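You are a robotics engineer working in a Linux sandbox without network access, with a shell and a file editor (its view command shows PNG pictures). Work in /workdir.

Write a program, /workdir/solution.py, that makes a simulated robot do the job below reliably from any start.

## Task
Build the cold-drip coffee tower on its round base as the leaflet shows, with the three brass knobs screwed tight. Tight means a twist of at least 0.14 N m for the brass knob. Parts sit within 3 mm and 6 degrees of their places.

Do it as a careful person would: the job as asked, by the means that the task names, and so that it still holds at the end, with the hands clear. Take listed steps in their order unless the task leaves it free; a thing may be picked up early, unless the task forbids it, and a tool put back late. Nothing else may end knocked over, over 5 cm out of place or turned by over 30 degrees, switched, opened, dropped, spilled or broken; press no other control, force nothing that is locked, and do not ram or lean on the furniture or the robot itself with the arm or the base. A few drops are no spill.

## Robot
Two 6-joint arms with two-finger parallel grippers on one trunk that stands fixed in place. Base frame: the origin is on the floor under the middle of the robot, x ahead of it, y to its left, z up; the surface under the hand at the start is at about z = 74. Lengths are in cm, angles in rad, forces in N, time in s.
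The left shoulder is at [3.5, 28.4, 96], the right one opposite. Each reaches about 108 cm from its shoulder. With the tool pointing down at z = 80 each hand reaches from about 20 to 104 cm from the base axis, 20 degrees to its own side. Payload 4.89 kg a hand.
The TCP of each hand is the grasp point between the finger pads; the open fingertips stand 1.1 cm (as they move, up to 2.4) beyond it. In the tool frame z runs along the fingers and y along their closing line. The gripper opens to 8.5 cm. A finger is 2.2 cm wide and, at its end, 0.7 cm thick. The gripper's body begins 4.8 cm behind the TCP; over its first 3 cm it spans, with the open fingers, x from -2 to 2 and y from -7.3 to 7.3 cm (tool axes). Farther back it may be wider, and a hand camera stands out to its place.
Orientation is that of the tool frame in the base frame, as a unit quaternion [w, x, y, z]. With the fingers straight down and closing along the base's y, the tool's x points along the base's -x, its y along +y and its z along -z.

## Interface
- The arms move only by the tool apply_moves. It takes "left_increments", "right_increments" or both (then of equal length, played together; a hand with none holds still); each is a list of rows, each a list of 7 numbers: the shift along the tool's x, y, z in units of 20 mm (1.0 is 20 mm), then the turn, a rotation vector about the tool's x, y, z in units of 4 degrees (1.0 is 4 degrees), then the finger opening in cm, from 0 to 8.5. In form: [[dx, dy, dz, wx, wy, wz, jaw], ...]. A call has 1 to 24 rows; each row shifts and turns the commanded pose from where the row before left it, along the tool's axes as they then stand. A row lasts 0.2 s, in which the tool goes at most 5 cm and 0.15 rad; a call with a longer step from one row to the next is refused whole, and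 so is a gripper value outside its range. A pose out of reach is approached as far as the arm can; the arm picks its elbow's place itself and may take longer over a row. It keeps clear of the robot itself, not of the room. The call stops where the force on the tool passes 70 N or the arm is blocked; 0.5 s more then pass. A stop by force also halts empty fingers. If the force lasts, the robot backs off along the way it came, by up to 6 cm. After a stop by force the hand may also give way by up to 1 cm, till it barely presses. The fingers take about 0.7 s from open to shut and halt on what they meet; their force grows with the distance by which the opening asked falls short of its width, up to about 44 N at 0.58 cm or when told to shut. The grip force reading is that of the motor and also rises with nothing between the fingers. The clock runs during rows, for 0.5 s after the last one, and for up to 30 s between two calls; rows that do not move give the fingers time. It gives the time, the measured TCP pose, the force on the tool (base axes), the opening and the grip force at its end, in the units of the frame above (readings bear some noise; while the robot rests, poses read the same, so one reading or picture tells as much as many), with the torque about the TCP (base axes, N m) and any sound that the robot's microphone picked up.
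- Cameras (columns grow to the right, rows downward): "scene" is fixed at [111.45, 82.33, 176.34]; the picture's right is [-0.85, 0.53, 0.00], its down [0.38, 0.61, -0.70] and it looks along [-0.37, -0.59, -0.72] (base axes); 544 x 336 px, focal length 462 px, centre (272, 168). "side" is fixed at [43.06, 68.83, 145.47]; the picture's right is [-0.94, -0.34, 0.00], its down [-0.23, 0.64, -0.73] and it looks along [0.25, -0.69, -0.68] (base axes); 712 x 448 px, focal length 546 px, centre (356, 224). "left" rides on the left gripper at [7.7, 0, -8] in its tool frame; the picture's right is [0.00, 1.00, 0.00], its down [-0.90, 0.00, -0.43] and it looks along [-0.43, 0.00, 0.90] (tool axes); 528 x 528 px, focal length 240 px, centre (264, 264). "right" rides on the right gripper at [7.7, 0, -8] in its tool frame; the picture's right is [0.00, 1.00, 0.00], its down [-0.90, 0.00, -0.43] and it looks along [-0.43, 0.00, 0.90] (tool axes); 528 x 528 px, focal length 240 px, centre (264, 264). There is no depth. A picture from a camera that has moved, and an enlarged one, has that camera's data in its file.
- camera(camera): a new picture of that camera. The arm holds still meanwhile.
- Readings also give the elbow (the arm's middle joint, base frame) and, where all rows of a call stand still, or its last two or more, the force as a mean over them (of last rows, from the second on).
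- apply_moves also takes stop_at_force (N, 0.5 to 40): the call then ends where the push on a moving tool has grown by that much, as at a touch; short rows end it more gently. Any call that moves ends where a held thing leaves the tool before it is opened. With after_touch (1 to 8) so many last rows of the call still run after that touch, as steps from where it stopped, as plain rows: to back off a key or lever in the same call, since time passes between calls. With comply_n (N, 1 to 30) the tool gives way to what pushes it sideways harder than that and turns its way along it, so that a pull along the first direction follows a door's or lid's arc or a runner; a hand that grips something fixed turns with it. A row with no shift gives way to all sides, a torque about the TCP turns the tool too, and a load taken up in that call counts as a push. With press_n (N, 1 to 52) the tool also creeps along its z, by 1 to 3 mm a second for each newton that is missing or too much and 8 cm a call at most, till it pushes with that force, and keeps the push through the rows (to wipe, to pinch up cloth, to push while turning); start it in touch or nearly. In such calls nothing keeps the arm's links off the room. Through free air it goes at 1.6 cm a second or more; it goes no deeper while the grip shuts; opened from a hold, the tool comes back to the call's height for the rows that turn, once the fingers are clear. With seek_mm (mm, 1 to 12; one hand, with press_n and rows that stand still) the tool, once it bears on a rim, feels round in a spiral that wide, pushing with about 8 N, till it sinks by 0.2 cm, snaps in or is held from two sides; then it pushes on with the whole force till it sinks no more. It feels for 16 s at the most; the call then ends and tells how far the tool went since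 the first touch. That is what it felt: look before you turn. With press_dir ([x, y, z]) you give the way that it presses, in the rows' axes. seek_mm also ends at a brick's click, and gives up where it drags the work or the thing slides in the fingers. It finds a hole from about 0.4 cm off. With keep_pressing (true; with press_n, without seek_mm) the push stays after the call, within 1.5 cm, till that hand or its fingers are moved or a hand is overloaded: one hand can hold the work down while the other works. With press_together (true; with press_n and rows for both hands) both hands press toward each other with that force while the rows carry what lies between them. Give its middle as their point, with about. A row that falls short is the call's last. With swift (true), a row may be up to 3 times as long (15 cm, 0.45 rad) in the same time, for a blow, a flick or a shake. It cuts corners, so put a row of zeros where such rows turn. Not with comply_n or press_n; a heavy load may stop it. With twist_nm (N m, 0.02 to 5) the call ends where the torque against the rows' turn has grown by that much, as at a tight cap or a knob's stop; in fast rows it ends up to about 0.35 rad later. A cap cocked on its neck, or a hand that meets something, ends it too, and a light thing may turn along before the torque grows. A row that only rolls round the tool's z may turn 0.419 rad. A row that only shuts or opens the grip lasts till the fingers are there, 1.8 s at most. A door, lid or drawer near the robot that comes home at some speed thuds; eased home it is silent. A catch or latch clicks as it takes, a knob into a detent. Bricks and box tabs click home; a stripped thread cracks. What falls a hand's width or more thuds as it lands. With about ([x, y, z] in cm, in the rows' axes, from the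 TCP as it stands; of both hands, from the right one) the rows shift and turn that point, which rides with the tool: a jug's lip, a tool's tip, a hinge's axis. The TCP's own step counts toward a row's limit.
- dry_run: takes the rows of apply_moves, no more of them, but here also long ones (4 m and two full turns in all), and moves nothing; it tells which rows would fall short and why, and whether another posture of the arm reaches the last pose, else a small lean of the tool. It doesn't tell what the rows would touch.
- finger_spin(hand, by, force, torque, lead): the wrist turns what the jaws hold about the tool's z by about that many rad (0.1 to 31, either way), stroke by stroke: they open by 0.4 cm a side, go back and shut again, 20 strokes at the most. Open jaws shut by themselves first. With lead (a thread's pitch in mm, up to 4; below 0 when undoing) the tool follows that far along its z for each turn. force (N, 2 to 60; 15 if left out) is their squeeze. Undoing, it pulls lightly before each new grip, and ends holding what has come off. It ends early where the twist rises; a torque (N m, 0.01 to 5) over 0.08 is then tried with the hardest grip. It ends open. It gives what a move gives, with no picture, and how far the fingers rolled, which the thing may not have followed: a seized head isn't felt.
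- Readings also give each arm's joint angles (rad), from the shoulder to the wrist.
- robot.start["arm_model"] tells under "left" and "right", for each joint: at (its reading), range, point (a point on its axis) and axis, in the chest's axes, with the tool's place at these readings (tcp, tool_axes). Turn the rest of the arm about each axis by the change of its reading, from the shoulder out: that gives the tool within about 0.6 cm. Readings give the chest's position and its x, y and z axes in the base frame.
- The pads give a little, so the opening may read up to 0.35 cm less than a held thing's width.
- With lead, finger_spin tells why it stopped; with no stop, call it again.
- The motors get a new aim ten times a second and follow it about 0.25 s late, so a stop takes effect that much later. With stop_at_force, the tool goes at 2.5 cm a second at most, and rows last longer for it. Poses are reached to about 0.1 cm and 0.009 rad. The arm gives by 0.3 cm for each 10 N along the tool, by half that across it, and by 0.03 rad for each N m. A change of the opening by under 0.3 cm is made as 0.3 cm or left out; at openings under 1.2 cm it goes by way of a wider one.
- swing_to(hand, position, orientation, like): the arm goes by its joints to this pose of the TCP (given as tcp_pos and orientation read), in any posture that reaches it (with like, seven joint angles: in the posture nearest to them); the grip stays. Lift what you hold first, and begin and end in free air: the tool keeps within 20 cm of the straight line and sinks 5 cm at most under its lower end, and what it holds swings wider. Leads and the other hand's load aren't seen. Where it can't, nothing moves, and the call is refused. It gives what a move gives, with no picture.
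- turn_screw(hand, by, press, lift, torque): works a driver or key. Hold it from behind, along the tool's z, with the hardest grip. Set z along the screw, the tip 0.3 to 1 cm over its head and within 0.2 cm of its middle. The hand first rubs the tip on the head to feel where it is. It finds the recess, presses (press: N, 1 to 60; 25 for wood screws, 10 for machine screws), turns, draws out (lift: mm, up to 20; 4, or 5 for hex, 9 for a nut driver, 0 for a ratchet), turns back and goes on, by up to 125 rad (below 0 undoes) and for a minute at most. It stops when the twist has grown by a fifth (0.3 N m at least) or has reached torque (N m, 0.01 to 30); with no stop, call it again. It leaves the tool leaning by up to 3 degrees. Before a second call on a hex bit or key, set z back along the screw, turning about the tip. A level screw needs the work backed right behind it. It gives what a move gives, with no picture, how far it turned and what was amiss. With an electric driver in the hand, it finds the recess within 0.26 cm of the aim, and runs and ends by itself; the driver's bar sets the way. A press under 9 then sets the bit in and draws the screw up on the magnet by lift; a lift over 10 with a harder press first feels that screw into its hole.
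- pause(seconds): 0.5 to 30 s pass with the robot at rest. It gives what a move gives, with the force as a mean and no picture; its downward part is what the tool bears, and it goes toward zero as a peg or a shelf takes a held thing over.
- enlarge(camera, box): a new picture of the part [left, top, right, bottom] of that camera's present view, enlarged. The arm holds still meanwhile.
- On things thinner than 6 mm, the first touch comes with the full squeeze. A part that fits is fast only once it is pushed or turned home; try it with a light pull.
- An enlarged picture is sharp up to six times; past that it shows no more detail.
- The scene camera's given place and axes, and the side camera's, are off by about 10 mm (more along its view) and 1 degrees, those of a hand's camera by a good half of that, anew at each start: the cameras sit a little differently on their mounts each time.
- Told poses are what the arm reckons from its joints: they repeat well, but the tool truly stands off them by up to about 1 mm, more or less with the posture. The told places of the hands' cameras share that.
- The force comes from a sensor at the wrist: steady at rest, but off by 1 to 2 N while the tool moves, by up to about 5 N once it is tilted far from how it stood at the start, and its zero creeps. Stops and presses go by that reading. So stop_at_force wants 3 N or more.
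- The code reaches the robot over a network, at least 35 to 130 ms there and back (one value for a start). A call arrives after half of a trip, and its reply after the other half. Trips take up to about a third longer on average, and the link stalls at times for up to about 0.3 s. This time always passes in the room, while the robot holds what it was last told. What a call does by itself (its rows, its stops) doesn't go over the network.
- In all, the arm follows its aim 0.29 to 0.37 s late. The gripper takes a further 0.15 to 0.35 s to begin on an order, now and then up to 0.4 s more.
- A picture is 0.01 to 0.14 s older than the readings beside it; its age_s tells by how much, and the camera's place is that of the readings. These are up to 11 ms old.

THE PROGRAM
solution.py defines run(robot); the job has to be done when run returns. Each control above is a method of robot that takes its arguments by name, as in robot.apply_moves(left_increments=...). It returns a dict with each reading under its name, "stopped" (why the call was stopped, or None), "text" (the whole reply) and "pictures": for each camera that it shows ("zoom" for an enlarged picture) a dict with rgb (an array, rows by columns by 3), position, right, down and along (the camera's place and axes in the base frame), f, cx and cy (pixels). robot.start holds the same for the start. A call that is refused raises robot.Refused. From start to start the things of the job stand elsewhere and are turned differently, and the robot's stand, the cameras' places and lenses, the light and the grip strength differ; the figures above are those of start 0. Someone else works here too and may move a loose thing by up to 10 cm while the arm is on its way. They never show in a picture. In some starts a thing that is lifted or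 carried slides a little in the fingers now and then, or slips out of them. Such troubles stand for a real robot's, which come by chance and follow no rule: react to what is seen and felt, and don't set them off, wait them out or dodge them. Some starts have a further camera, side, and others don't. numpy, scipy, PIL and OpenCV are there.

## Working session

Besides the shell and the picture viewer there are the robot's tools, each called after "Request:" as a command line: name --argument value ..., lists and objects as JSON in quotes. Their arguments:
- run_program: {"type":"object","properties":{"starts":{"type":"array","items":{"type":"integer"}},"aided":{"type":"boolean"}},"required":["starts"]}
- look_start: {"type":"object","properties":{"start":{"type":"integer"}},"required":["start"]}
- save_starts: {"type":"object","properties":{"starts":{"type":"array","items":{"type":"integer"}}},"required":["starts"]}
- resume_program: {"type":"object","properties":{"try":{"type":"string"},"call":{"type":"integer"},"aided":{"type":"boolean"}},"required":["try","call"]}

Start 0 reads:
t: 0.0
left_tcp_pos: [52.48, 19.59, 107.81]
left_orientation: [0.0, 0.0, 1.0, 0.0]
left_ft_force: [0.0, 0.0, 0.0]
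left_moment: [0.0, 0.0, 0.0]
left_finger_gap: 8.5
left_finger_force: 0.1
left_joint angles: [0.185, 0.028, 0.0, 1.709, 1.737, 1.571, 0.185]
left_elbow: [7.0, 41.09, 138.48]
right_tcp_pos: [56.78, -21.34, 103.64]
right_orientation: [0.0, 0.0, 1.0, 0.0]
right_ft_force: [0.0, 0.0, 0.0]
right_moment: [0.0, 0.0, 0.0]
right_finger_gap: 8.5
right_finger_force: 0.2
right_joint angles: [0.14, 0.127, 0.0, 1.71, 1.836, 1.571, 0.14]
right_elbow: [11.2, -40.61, 138.19]
chest position: [0.01, -0.0, 96.0]
chest axes: [[1.0, -0.0005, 0.0], [0.0005, 1.0, 0.0], [0.0, 0.0, 1.0]]
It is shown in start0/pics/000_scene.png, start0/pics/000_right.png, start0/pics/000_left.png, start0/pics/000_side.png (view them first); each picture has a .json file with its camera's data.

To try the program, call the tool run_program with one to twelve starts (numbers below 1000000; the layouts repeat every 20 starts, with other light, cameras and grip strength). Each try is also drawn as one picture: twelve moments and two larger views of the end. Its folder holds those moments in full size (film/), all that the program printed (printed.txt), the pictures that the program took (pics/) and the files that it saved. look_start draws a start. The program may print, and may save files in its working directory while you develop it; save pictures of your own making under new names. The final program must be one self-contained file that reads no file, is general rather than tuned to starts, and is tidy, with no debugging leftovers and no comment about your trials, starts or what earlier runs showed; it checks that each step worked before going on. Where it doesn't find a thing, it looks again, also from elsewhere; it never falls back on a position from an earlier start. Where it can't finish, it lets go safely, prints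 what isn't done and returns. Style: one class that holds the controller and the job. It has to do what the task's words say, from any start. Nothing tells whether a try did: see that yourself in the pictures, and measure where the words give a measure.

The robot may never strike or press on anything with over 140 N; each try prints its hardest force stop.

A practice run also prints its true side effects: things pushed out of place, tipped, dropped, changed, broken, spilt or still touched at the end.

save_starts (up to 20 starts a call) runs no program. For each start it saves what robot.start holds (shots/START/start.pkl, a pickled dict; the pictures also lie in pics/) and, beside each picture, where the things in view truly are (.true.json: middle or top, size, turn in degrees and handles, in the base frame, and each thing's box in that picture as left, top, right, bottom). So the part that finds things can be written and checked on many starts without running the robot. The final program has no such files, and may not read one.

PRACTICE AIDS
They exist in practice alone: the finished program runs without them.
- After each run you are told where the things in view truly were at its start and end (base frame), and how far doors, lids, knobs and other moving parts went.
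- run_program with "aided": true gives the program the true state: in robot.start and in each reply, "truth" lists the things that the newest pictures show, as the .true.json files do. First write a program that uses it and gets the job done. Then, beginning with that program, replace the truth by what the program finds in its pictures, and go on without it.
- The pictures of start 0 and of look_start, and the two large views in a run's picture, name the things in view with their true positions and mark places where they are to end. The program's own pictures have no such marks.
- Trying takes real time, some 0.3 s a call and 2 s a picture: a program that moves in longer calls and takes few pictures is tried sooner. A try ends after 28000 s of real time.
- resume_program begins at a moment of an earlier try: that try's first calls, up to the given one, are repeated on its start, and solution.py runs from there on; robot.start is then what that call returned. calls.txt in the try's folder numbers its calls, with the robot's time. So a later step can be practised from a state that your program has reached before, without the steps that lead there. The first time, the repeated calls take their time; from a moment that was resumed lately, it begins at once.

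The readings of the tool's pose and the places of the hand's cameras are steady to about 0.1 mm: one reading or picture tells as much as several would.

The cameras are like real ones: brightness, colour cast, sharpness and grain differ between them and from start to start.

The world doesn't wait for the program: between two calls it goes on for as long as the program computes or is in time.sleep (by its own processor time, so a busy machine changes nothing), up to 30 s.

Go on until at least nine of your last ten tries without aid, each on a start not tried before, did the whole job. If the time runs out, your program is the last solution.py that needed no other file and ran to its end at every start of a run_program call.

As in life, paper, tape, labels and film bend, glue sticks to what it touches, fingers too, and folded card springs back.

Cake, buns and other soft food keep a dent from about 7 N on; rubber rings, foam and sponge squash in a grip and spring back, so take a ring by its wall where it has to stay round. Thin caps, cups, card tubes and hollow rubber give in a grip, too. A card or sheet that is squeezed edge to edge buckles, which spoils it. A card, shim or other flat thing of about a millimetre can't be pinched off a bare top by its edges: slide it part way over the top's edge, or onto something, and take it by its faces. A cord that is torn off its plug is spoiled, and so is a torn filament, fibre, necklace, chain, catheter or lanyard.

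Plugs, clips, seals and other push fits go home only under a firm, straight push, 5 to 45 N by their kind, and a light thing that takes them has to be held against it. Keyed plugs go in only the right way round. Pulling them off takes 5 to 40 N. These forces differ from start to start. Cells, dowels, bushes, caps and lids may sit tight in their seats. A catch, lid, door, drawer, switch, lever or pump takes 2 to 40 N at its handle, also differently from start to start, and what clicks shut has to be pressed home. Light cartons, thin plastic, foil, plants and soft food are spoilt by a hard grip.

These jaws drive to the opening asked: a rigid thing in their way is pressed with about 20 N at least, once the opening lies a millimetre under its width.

```bash
cd /workdir; ls -laR . | head -60; cat start0/pics/*.json; nproc; free -g; python3 -c "import cv2, scipy, numpy; print(cv2.__version__, scipy.__version__, numpy.__version__)"
```

```text
.:
total 16
drwxr-xr-x  4 agent agent 4096 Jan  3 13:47 .
drwxr-xr-x 22 root  root  4096 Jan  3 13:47 ..
drwxr-xr-x  2 agent agent 4096 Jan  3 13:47 pics
drwxr-xr-x  3 agent agent 4096 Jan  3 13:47 start0

./pics:
total 8
drwxr-xr-x 2 agent agent 4096 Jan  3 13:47 .
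drwxr-xr-x 4 agent agent 4096 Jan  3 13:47 ..

./start0:
total 12
drwxr-xr-x 3 agent agent 4096 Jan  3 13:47 .
drwxr-xr-x 4 agent agent 4096 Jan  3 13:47 ..
drwxr-xr-x 2 agent agent 4096 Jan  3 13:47 pics

./start0/pics:
total 1740
drwxr-xr-x 2 agent agent   4096 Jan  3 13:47 .
drwxr-xr-x 3 agent agent   4096 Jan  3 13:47 ..
-rw-r--r-- 1 agent agent    195 Jan  1  1970 000_left.json
-rw-r--r-- 1 agent agent 416564 Jan  1  1970 000_left.png
-rw-r--r-- 1 agent agent    194 Jan  1  1970 000_right.json
-rw-r--r-- 1 agent agent 442307 Jan  1  1970 000_right.png
-rw-r--r-- 1 agent agent    196 Jan  1  1970 000_scene.json
-rw-r--r-- 1 agent agent 338393 Jan  1  1970 000_scene.png
-rw-r--r-- 1 agent agent    194 Jan  1  1970 000_side.json
-rw-r--r-- 1 agent agent 553001 Jan  1  1970 000_side.png
{"position": [44.79, 19.66, 115.81], "right": [0.0015, 1.0, -0.0001], "down": [0.9025, -0.0014, 0.4307], "along": [0.4307, -0.0008, -0.9025], "f": 240.2, "cx": 264.0, "cy": 264.0, "age_s": 0.133}{"position": [49.0, -21.31, 111.71], "right": [0.0022, 1.0, 0.0004], "down": [0.9027, -0.0022, 0.4304], "along": [0.4304, -0.0006, -0.9027], "f": 240.2, "cx": 264.0, "cy": 264.0, "age_s": 0.134}{"position": [111.45, 82.33, 176.34], "right": [-0.8494, 0.5277, 0.0], "down": [0.3791, 0.6103, -0.6956], "along": [-0.367, -0.5908, -0.7185], "f": 461.6, "cx": 272.0, "cy": 168.0, "age_s": 0.121}{"position": [43.06, 68.83, 145.47], "right": [-0.9421, -0.3352, 0.0], "down": [-0.2277, 0.64, -0.7339], "along": [0.246, -0.6914, -0.6793], "f": 545.9, "cx": 356.0, "cy": 224.0, "age_s": 0.121}2
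               total        used        free      shared  buff/cache   available
Mem:               3           0           3           0           0           3
Swap:              0           0           0
4.12.0 1.16.1 2.3.5
```

View /workdir/start0/pics/000_scene.png

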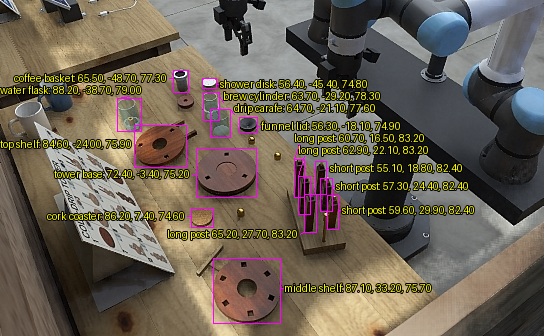

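View /workdir/start0/pics/000_side.png

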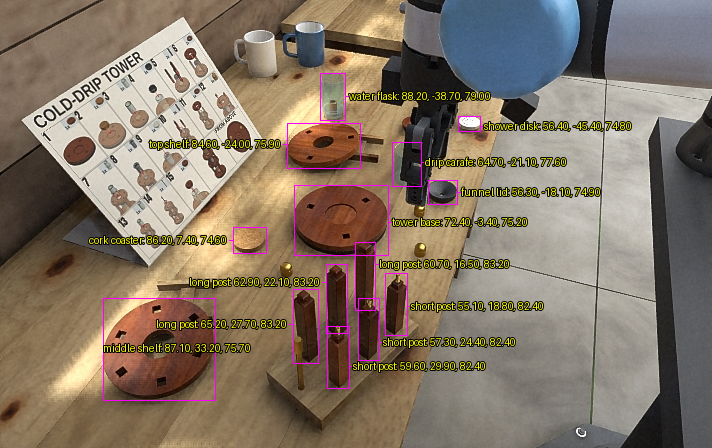

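View /workdir/start0/pics/000_left.png

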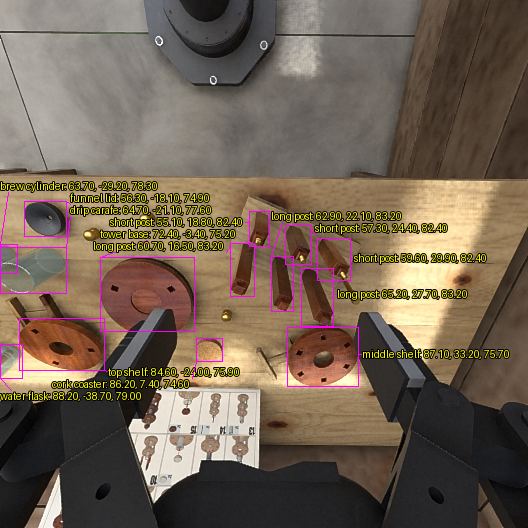

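View /workdir/start0/pics/000_right.png

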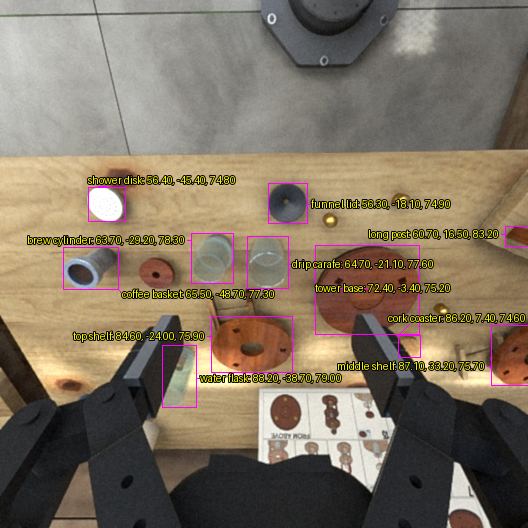

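Request:
save_starts --starts '[0,1,2,3,4,5,6,7,8,9,10,11,12,13,14,15,16,17,18,19]'

```text
shots/0: start.pkl, pics/000_scene.true.json, pics/000_right.true.json, pics/000_left.true.json, pics/000_side.true.json
shots/1: start.pkl, pics/000_scene.true.json, pics/000_right.true.json, pics/000_left.true.json, pics/000_side.true.json
shots/2: start.pkl, pics/000_scene.true.json, pics/000_right.true.json, pics/000_left.true.json, pics/000_side.true.json
shots/3: start.pkl, pics/000_scene.true.json, pics/000_right.true.json, pics/000_left.true.json, pics/000_side.true.json
shots/4: start.pkl, pics/000_scene.true.json, pics/000_right.true.json, pics/000_left.true.json, pics/000_side.true.json
shots/5: start.pkl, pics/000_scene.true.json, pics/000_right.true.json, pics/000_left.true.json, pics/000_side.true.json
shots/6: start.pkl, pics/000_scene.true.json, pics/000_right.true.json, pics/000_left.true.json, pics/000_side.true.json
shots/7: start.pkl, pics/000_scene.true.json, pics/000_right.true.json, pics/000_left.true.json, pics/000_side.true.json
shots/8: start.pkl, pics/000_scene.true.json, pics/000_right.true.json, pics/000_left.true.json, pics/000_side.true.json
shots/9: start.pkl, pics/000_scene.true.json, pics/000_right.true.json, pics/000_left.true.json, pics/000_side.true.json
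shots/10: start.pkl, pics/000_scene.true.json, pics/000_right.true.json, pics/000_left.true.json, pics/000_side.true.json
shots/11: start.pkl, pics/000_scene.true.json, pics/000_right.true.json, pics/000_left.true.json, pics/000_side.true.json
shots/12: start.pkl, pics/000_scene.true.json, pics/000_right.true.json, pics/000_left.true.json, pics/000_side.true.json
shots/13: start.pkl, pics/000_scene.true.json, pics/000_right.true.json, pics/000_left.true.json, pics/000_side.true.json
shots/14: start.pkl, pics/000_scene.true.json, pics/000_right.true.json, pics/000_left.true.json, pics/000_side.true.json
shots/15: start.pkl, pics/000_scene.true.json, pics/000_right.true.json, pics/000_left.true.json, pics/000_side.true.json
shots/16: start.pkl, pics/000_scene.true.json, pics/000_right.true.json, pics/000_left.true.json, pics/000_side.true.json
shots/17: start.pkl, pics/000_scene.true.json, pics/000_right.true.json, pics/000_left.true.json, pics/000_side.true.json
shots/18: start.pkl, pics/000_scene.true.json, pics/000_right.true.json, pics/000_left.true.json, pics/000_side.true.json
shots/19: start.pkl, pics/000_scene.true.json, pics/000_right.true.json, pics/000_left.true.json, pics/000_side.true.json
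```

```bash
cd /workdir; ls shots shots/0 shots/0/pics; cat shots/0/pics/*scene*.true.json; python3 -c "
import pickle
d=pickle.load(open('shots/0/start.pkl','rb'))
for k,v in d.items():
    if k!='pictures': print(k,v)
for k,v in d['pictures'].items(): print(k,{a:(b if a!='rgb' else b.shape) for a,b in v.items()})
"
```

```text
shots:
0
1
10
11
12
13
14
15
16
17
18
19
2
3
4
5
6
7
8
9

shots/0:
pics
start.pkl

shots/0/pics:
000_left.json
000_left.png
000_left.true.json
000_right.json
000_right.png
000_right.true.json
000_scene.json
000_scene.png
000_scene.true.json
000_side.json
000_side.png
000_side.true.json
{"time_s": 0.0, "things": [{"name": "tower base", "centre": [72.4, -3.4, 75.2], "size": [17.6, 17.6, 2.4], "yaw": -90.0, "tilt": 0, "foot_top_z": [74.0, 76.4], "box": [196, 148, 256, 197]}, {"name": "long post", "centre": [65.2, 27.7, 83.2], "size": [2.0, 2.0, 14.7], "yaw": -112.0, "tilt": 0, "foot_top_z": [75.9, 90.6], "box": [304, 194, 316, 232]}, {"name": "long post", "centre": [62.9, 22.1, 83.2], "size": [2.0, 2.0, 14.7], "yaw": -112.0, "tilt": 0, "foot_top_z": [75.9, 90.6], "box": [298, 176, 310, 214]}, {"name": "long post", "centre": [60.7, 16.5, 83.2], "size": [2.0, 2.0, 14.7], "yaw": -112.0, "tilt": 0, "foot_top_z": [75.9, 90.6], "box": [294, 159, 304, 197]}, {"name": "short post", "centre": [59.6, 29.9, 82.4], "size": [2.0, 2.0, 13.1], "yaw": -112.0, "tilt": 0, "foot_top_z": [75.9, 89.0], "box": [327, 195, 338, 229]}, {"name": "short post", "centre": [57.3, 24.4, 82.4], "size": [2.0, 2.0, 13.1], "yaw": -112.0, "tilt": 0, "foot_top_z": [75.9, 89.0], "box": [320, 178, 332, 211]}, {"name": "short post", "centre": [55.1, 18.8, 82.4], "size": [2.0, 2.0, 13.1], "yaw": -112.0, "tilt": 0, "foot_top_z": [75.9, 89.0], "box": [315, 161, 326, 194]}, {"name": "middle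 shelf", "centre": [87.1, 33.2, 75.7], "size": [15.9, 15.9, 1.4], "yaw": 97.0, "tilt": 7, "foot_top_z": [73.8, 77.6], "box": [213, 258, 280, 323]}, {"name": "top shelf", "centre": [84.6, -24.0, 75.9], "size": [15.9, 15.9, 1.4], "yaw": -5.0, "tilt": 9, "foot_top_z": [73.8, 78.1], "box": [134, 125, 186, 167]}, {"name": "cork coaster", "centre": [86.2, 7.4, 74.6], "size": [5.8, 5.8, 1.2], "yaw": 102.0, "tilt": 0, "foot_top_z": [74.0, 75.2], "box": [191, 208, 213, 227]}, {"name": "drip carafe", "centre": [64.7, -21.1, 77.6], "size": [5.8, 5.8, 7.3], "yaw": 172.0, "tilt": 0, "foot_top_z": [74.0, 81.3], "box": [210, 109, 230, 137]}, {"name": "funnel lid", "centre": [56.3, -18.1, 74.9], "size": [5.6, 5.6, 1.8], "yaw": 104.0, "tilt": 0, "foot_top_z": [74.0, 75.8], "box": [239, 117, 257, 132]}, {"name": "brew cylinder", "centre": [63.7, -29.2, 78.3], "size": [5.6, 5.6, 8.6], "yaw": 171.0, "tilt": 0, "foot_top_z": [74.0, 82.6], "box": [203, 92, 219, 120]}, {"name": "coffee basket", "centre": [65.5, -48.7, 77.3], "size": [4.8, 4.8, 6.7], "yaw": 64.0, "tilt": 0, "foot_top_z": [74.0, 80.7], "box": [173, 70, 188, 92]}, {"name": "shower disk", "centre": [56.4, -45.4, 74.8], "size": [5.0, 5.0, 1.6], "yaw": 114.0, "tilt": 0, "foot_top_z": [74.0, 75.6], "box": [202, 78, 216, 88]}, {"name": "water flask", "centre": [88.2, -38.7, 79.0], "size": [5.7, 5.7, 10.0], "yaw": 33.0, "tilt": 0, "foot_top_z": [74.0, 84.0], "box": [117, 98, 141, 131]}]}stopped None
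text t: 0.0
left_tcp_pos: [52.48, 19.59, 107.81]
left_orientation: [0.0, 0.0, 1.0, 0.0]
left_ft_force: [0.0, 0.0, 0.0]
left_moment: [0.0, 0.0, 0.0]
left_finger_gap: 8.5
left_finger_force: 0.1
left_joint angles: [0.185, 0.028, 0.0, 1.709, 1.737, 1.571, 0.185]
left_elbow: [7.0, 41.09, 138.48]
right_tcp_pos: [56.78, -21.34, 103.64]
right_orientation: [0.0, 0.0, 1.0, 0.0]
right_ft_force: [0.0, 0.0, 0.0]
right_moment: [0.0, 0.0, 0.0]
right_finger_gap: 8.5
right_finger_force: 0.2
right_joint angles: [0.14, 0.127, 0.0, 1.71, 1.836, 1.571, 0.14]
right_elbow: [11.2, -40.61, 138.19]
chest position: [0.01, -0.0, 96.0]
chest axes: [[1.0, -0.0005, 0.0], [0.0005, 1.0, 0.0], [0.0, 0.0, 1.0]]
t 0.0
left_tcp_pos [52.48, 19.59, 107.81]
left_orientation [0.0, 0.0, 1.0, 0.0]
left_ft_force [0.0, 0.0, 0.0]
left_moment [0.0, 0.0, 0.0]
left_finger_gap 8.5
left_finger_force 0.1
left_joint angles [0.185, 0.028, 0.0, 1.709, 1.737, 1.571, 0.185]
left_elbow [7.0, 41.09, 138.48]
right_tcp_pos [56.78, -21.34, 103.64]
right_orientation [0.0, 0.0, 1.0, 0.0]
right_ft_force [0.0, 0.0, 0.0]
right_moment [0.0, 0.0, 0.0]
right_finger_gap 8.5
right_finger_force 0.2
right_joint angles [0.14, 0.127, 0.0, 1.71, 1.836, 1.571, 0.14]
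right_elbow [11.2, -40.61, 138.19]
chest position [0.01, -0.0, 96.0]
chest axes [[1.0, -0.0005, 0.0], [0.0005, 1.0, 0.0], [0.0, 0.0, 1.0]]
arm_model {'left': {'at': [0.1857, 0.02723, 0.0, 1.70885, 1.7359, 1.57027, 0.1857], 'range': [[-2.96706, 2.96706], [-1.65806, 1.95477], [0.0, 0.0], [0.03491, 2.86234], [-1.15192, 4.76475], [-2.96706, 2.96706], [-3.05433, 3.05433]], 'point': [[6.0, 42.0, 0.0], [3.45, 28.44, 0.0], [3.45, 28.44, 0.0], [7.01, 41.1, 42.48], [45.01, 33.96, 36.03], [42.67, 21.48, 36.03], [52.49, 19.63, 26.03]], 'axis': [[0.0, 0.0, -1.0], [0.1846, 0.9828, 0.0], [0.0, 0.0, 0.0], [0.1846, 0.9828, 0.0], [-0.1846, -0.9828, 0.0], [0.9828, -0.1846, -0.0003], [0.0004, 0.0005, 1.0]], 'slides': [False, False, False, False, False, False, False], 'tcp': [52.49, 19.62, 11.82], 'tool_axes': [[-1.0, 0.0, 0.0004], [0.0, 1.0, -0.0005], [-0.0004, -0.0005, -1.0]]}, 'right': {'at': [0.1398, 0.12671, 0.0, 1.71007, 1.83644, 1.5708, 0.13998], 'range': [[-2.96706, 2.96706], [-1.65806, 1.95477], [0.0, 0.0], [0.03491, 2.86234], [-1.15192, 4.76475], [-2.96706, 2.96706], [-3.05433, 3.05433]], 'point': [[6.0, -42.0, 0.0], [4.08, -28.33, 0.0], [4.08, -28.33, 0.0], [11.22, -40.56, 42.16], [48.68, -35.29, 31.85], [46.91, -22.71, 31.85], [56.8, -21.32, 21.84]], 'axis': [[0.0, 0.0, 1.0], [-0.1393, 0.9903, 0.0], [0.0, 0.0, 0.0], [-0.1393, 0.9903, 0.0], [0.1393, -0.9903, 0.0], [-0.9903, -0.1393, 0.0005], [-0.0005, -0.0001, -1.0]], 'slides': [False, False, False, False, False, False, False], 'tcp': [56.8, -21.32, 7.64], 'tool_axes': [[-1.0, 0.0003, 0.0005], [0.0003, 1.0, -0.0001], [-0.0005, -0.0001, -1.0]]}}
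scene {'position': array([111.45,  82.33, 176.34]), 'right': array([-0.8494,  0.5277,  0.    ]), 'down': array([ 0.3791,  0.6103, -0.6956]), 'along': array([-0.367 , -0.5908, -0.7185]), 'f': 461.6, 'cx': 272.0, 'cy': 168.0, 'age_s': 0.121, 'rgb': (336, 544, 3)}
right {'position': array([ 49.  , -21.31, 111.71]), 'right': array([2.2e-03, 1.0e+00, 4.0e-04]), 'down': array([ 0.9027, -0.0022,  0.4304]), 'along': array([ 4.304e-01, -6.000e-04, -9.027e-01]), 'f': 240.2, 'cx': 264.0, 'cy': 264.0, 'age_s': 0.134, 'rgb': (528, 528, 3)}
left {'position': array([ 44.79,  19.66, 115.81]), 'right': array([ 1.5e-03,  1.0e+00, -1.0e-04]), 'down': array([ 0.9025, -0.0014,  0.4307]), 'along': array([ 4.307e-01, -8.000e-04, -9.025e-01]), 'f': 240.2, 'cx': 264.0, 'cy': 264.0, 'age_s': 0.133, 'rgb': (528, 528, 3)}
side {'position': array([ 43.06,  68.83, 145.47]), 'right': array([-0.9421, -0.3352,  0.    ]), 'down': array([-0.2277,  0.64  , -0.7339]), 'along': array([ 0.246 , -0.6914, -0.6793]), 'f': 545.9, 'cx': 356.0, 'cy': 224.0, 'age_s': 0.121, 'rgb': (448, 712, 3)}
```

```bash
cd /workdir; cat > solution.py <<'E'
import numpy as np
from PIL import Image
def run(robot):
    r=robot.enlarge(camera="side", box=[10,10,260,270])
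    print(r['text'])
    print({k:(v if k!='rgb' else v.shape) for k,v in r['pictures']['zoom'].items()})
    for b in ([30,90,150,210],[100,40,220,160],[70,160,190,280],[140,100,260,220]):
        robot.enlarge(camera="side", box=b)
    print([m for m in dir(robot) if not m.startswith('_')])
    print(robot.start.get('truth'))
E
```

```text
(no output)
```

Request:
run_program --starts '[0]' --aided true

```text
start 0: the program ran to its end; ended at 0 s after 5 calls; force stops 0; side effects: none; picture: runs/002_start0/film.png
truly, at the start (base frame, cm): tower base middle [72.4, -3.4, 75.2], turned -90.0 degrees; long post middle [65.2, 27.7, 83.2], turned -112.0 degrees; long post middle [62.9, 22.1, 83.2], turned -112.0 degrees; long post middle [60.7, 16.5, 83.2], turned -112.0 degrees; short post middle [59.6, 29.9, 82.4], turned -112.0 degrees; short post middle [57.3, 24.4, 82.4], turned -112.0 degrees; short post middle [55.1, 18.8, 82.4], turned -112.0 degrees; middle shelf middle [87.1, 33.2, 75.7], turned 97.0 degrees; top shelf middle [84.6, -24.0, 75.9], turned -5.0 degrees; cork coaster middle [86.2, 7.4, 74.6], turned 102.0 degrees; drip carafe middle [64.7, -21.1, 77.6], turned 172.0 degrees; funnel lid middle [56.3, -18.1, 74.9], turned 104.0 degrees; brew cylinder middle [63.7, -29.2, 78.3], turned 171.0 degrees; coffee basket middle [65.5, -48.7, 77.3], turned 64.0 degrees; shower disk middle [56.4, -45.4, 74.8], turned 114.0 degrees; water flask middle [88.2, -38.7, 79.0], turned 33.0 degrees
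truly, at the end (base frame, cm): tower base middle [72.4, -3.4, 75.2], turned -90.0 degrees; long post middle [65.2, 27.7, 83.2], turned -112.0 degrees; long post middle [62.9, 22.1, 83.2], turned -112.0 degrees; long post middle [60.7, 16.5, 83.2], turned -112.0 degrees; short post middle [59.6, 29.9, 82.4], turned -112.0 degrees; short post middle [57.3, 24.4, 82.4], turned -112.0 degrees; short post middle [55.1, 18.8, 82.4], turned -112.0 degrees; middle shelf middle [87.1, 33.2, 75.7], turned 97.0 degrees; top shelf middle [84.6, -24.0, 75.9], turned -5.0 degrees; cork coaster middle [86.2, 7.4, 74.6], turned 102.0 degrees; drip carafe middle [64.7, -21.1, 77.6], turned 172.0 degrees; funnel lid middle [56.3, -18.1, 74.9], turned 104.0 degrees; brew cylinder middle [63.7, -29.2, 78.3], turned 171.0 degrees; coffee basket middle [65.5, -48.7, 77.3], turned 64.0 degrees; shower disk middle [56.4, -45.4, 74.8], turned 114.0 degrees; water flask middle [88.2, -38.7, 79.0], turned 33.0 degrees
1.72 times; it has an f, cx and cy of its own
{'position': array([ 43.06,  68.83, 145.47]), 'right': array([-0.9421, -0.3352,  0.    ]), 'down': array([-0.2277,  0.64  , -0.7339]), 'along': array([ 0.246 , -0.6914, -0.6793]), 'f': 940.7, 'cx': 613.4, 'cy': 368.7, 'age_s': 0.111, 'rgb': (448, 712, 3)}
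['Refused', 'start']
[{'name': 'tower base', 'centre': [72.4, -3.4, 75.2], 'size': [17.6, 17.6, 2.4], 'yaw': -90.0, 'tilt': 0, 'foot_top_z': [74.0, 76.4]}, {'name': 'long post', 'centre': [65.2, 27.7, 83.2], 'size': [2.0, 2.0, 14.7], 'yaw': -112.0, 'tilt': 0, 'foot_top_z': [75.9, 90.6]}, {'name': 'long post', 'centre': [62.9, 22.1, 83.2], 'size': [2.0, 2.0, 14.7], 'yaw': -112.0, 'tilt': 0, 'foot_top_z': [75.9, 90.6]}, {'name': 'long post', 'centre': [60.7, 16.5, 83.2], 'size': [2.0, 2.0, 14.7], 'yaw': -112.0, 'tilt': 0, 'foot_top_z': [75.9, 90.6]}, {'name': 'short post', 'centre': [59.6, 29.9, 82.4], 'size': [2.0, 2.0, 13.1], 'yaw': -112.0, 'tilt': 0, 'foot_top_z': [75.9, 89.0]}, {'name': 'short post', 'centre': [57.3, 24.4, 82.4], 'size': [2.0, 2.0, 13.1], 'yaw': -112.0, 'tilt': 0, 'foot_top_z': [75.9, 89.0]}, {'name': 'short post', 'centre': [55.1, 18.8, 82.4], 'size': [2.0, 2.0, 13.1], 'yaw': -112.0, 'tilt': 0, 'foot_top_z': [75.9, 89.0]}, {'name': 'middle shelf', 'centre': [87.1, 33.2, 75.7], 'size': [15.9, 15.9, 1.4], 'yaw': 97.0, 'tilt': 7, 'foot_top_z': [73.8, 77.6]}, {'name': 'top shelf', 'centre': [84.6, -24.0, 75.9], 'size': [15.9, 15.9, 1.4], 'yaw': -5.0, 'tilt': 9, 'foot_top_z': [73.8, 78.1]}, {'name': 'cork coaster', 'centre': [86.2, 7.4, 74.6], 'size': [5.8, 5.8, 1.2], 'yaw': 102.0, 'tilt': 0, 'foot_top_z': [74.0, 75.2]}, {'name': 'drip carafe', 'centre': [64.7, -21.1, 77.6], 'size': [5.8, 5.8, 7.3], 'yaw': 172.0, 'tilt': 0, 'foot_top_z': [74.0, 81.3]}, {'name': 'funnel lid', 'centre': [56.3, -18.1, 74.9], 'size': [5.6, 5.6, 1.8], 'yaw': 104.0, 'tilt': 0, 'foot_top_z': [74.0, 75.8]}, {'name': 'brew cylinder', 'centre': [63.7, -29.2, 78.3], 'size': [5.6, 5.6, 8.6], 'yaw': 171.0, 'tilt': 0, 'foot_top_z': [74.0, 82.6]}, {'name': 'coffee basket', 'centre': [65.5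, -48.7, 77.3], 'size': [4.8, 4.8, 6.7], 'yaw': 64.0, 'tilt': 0, 'foot_top_z': [74.0, 80.7]}, {'name': 'shower disk', 'centre': [56.4, -45.4, 74.8], 'size': [5.0, 5.0, 1.6], 'yaw': 114.0, 'tilt': 0, 'foot_top_z': [74.0, 75.6]}, {'name': 'water flask', 'centre': [88.2, -38.7, 79.0], 'size': [5.7, 5.7, 10.0], 'yaw': 33.0, 'tilt': 0, 'foot_top_z': [74.0, 84.0]}]
```

```bash
cd /workdir; ls -R runs/002_start0; cat runs/002_start0/calls.txt
```

```text
runs/002_start0:
calls.txt
film
film.png
pics
printed.txt
solution.py

runs/002_start0/film:
00_0s.png
01_0s.png
02_0s.png
03_0s.png
04_0s.png
05_0s.png
06_0s.png
07_0s.png
08_0s.png
09_0s.png
10_0s.png
11_0s.png

runs/002_start0/pics:
000_left.json
000_left.png
000_right.json
000_right.png
000_scene.json
000_scene.png
000_side.json
000_side.png
001_zoom.json
001_zoom.png
002_zoom.json
002_zoom.png
003_zoom.json
003_zoom.png
004_zoom.json
004_zoom.png
005_zoom.json
005_zoom.png
1 0.1 s enlarge
2 0.2 s enlarge
3 0.3 s enlarge
4 0.3 s enlarge
5 0.4 s enlarge
```

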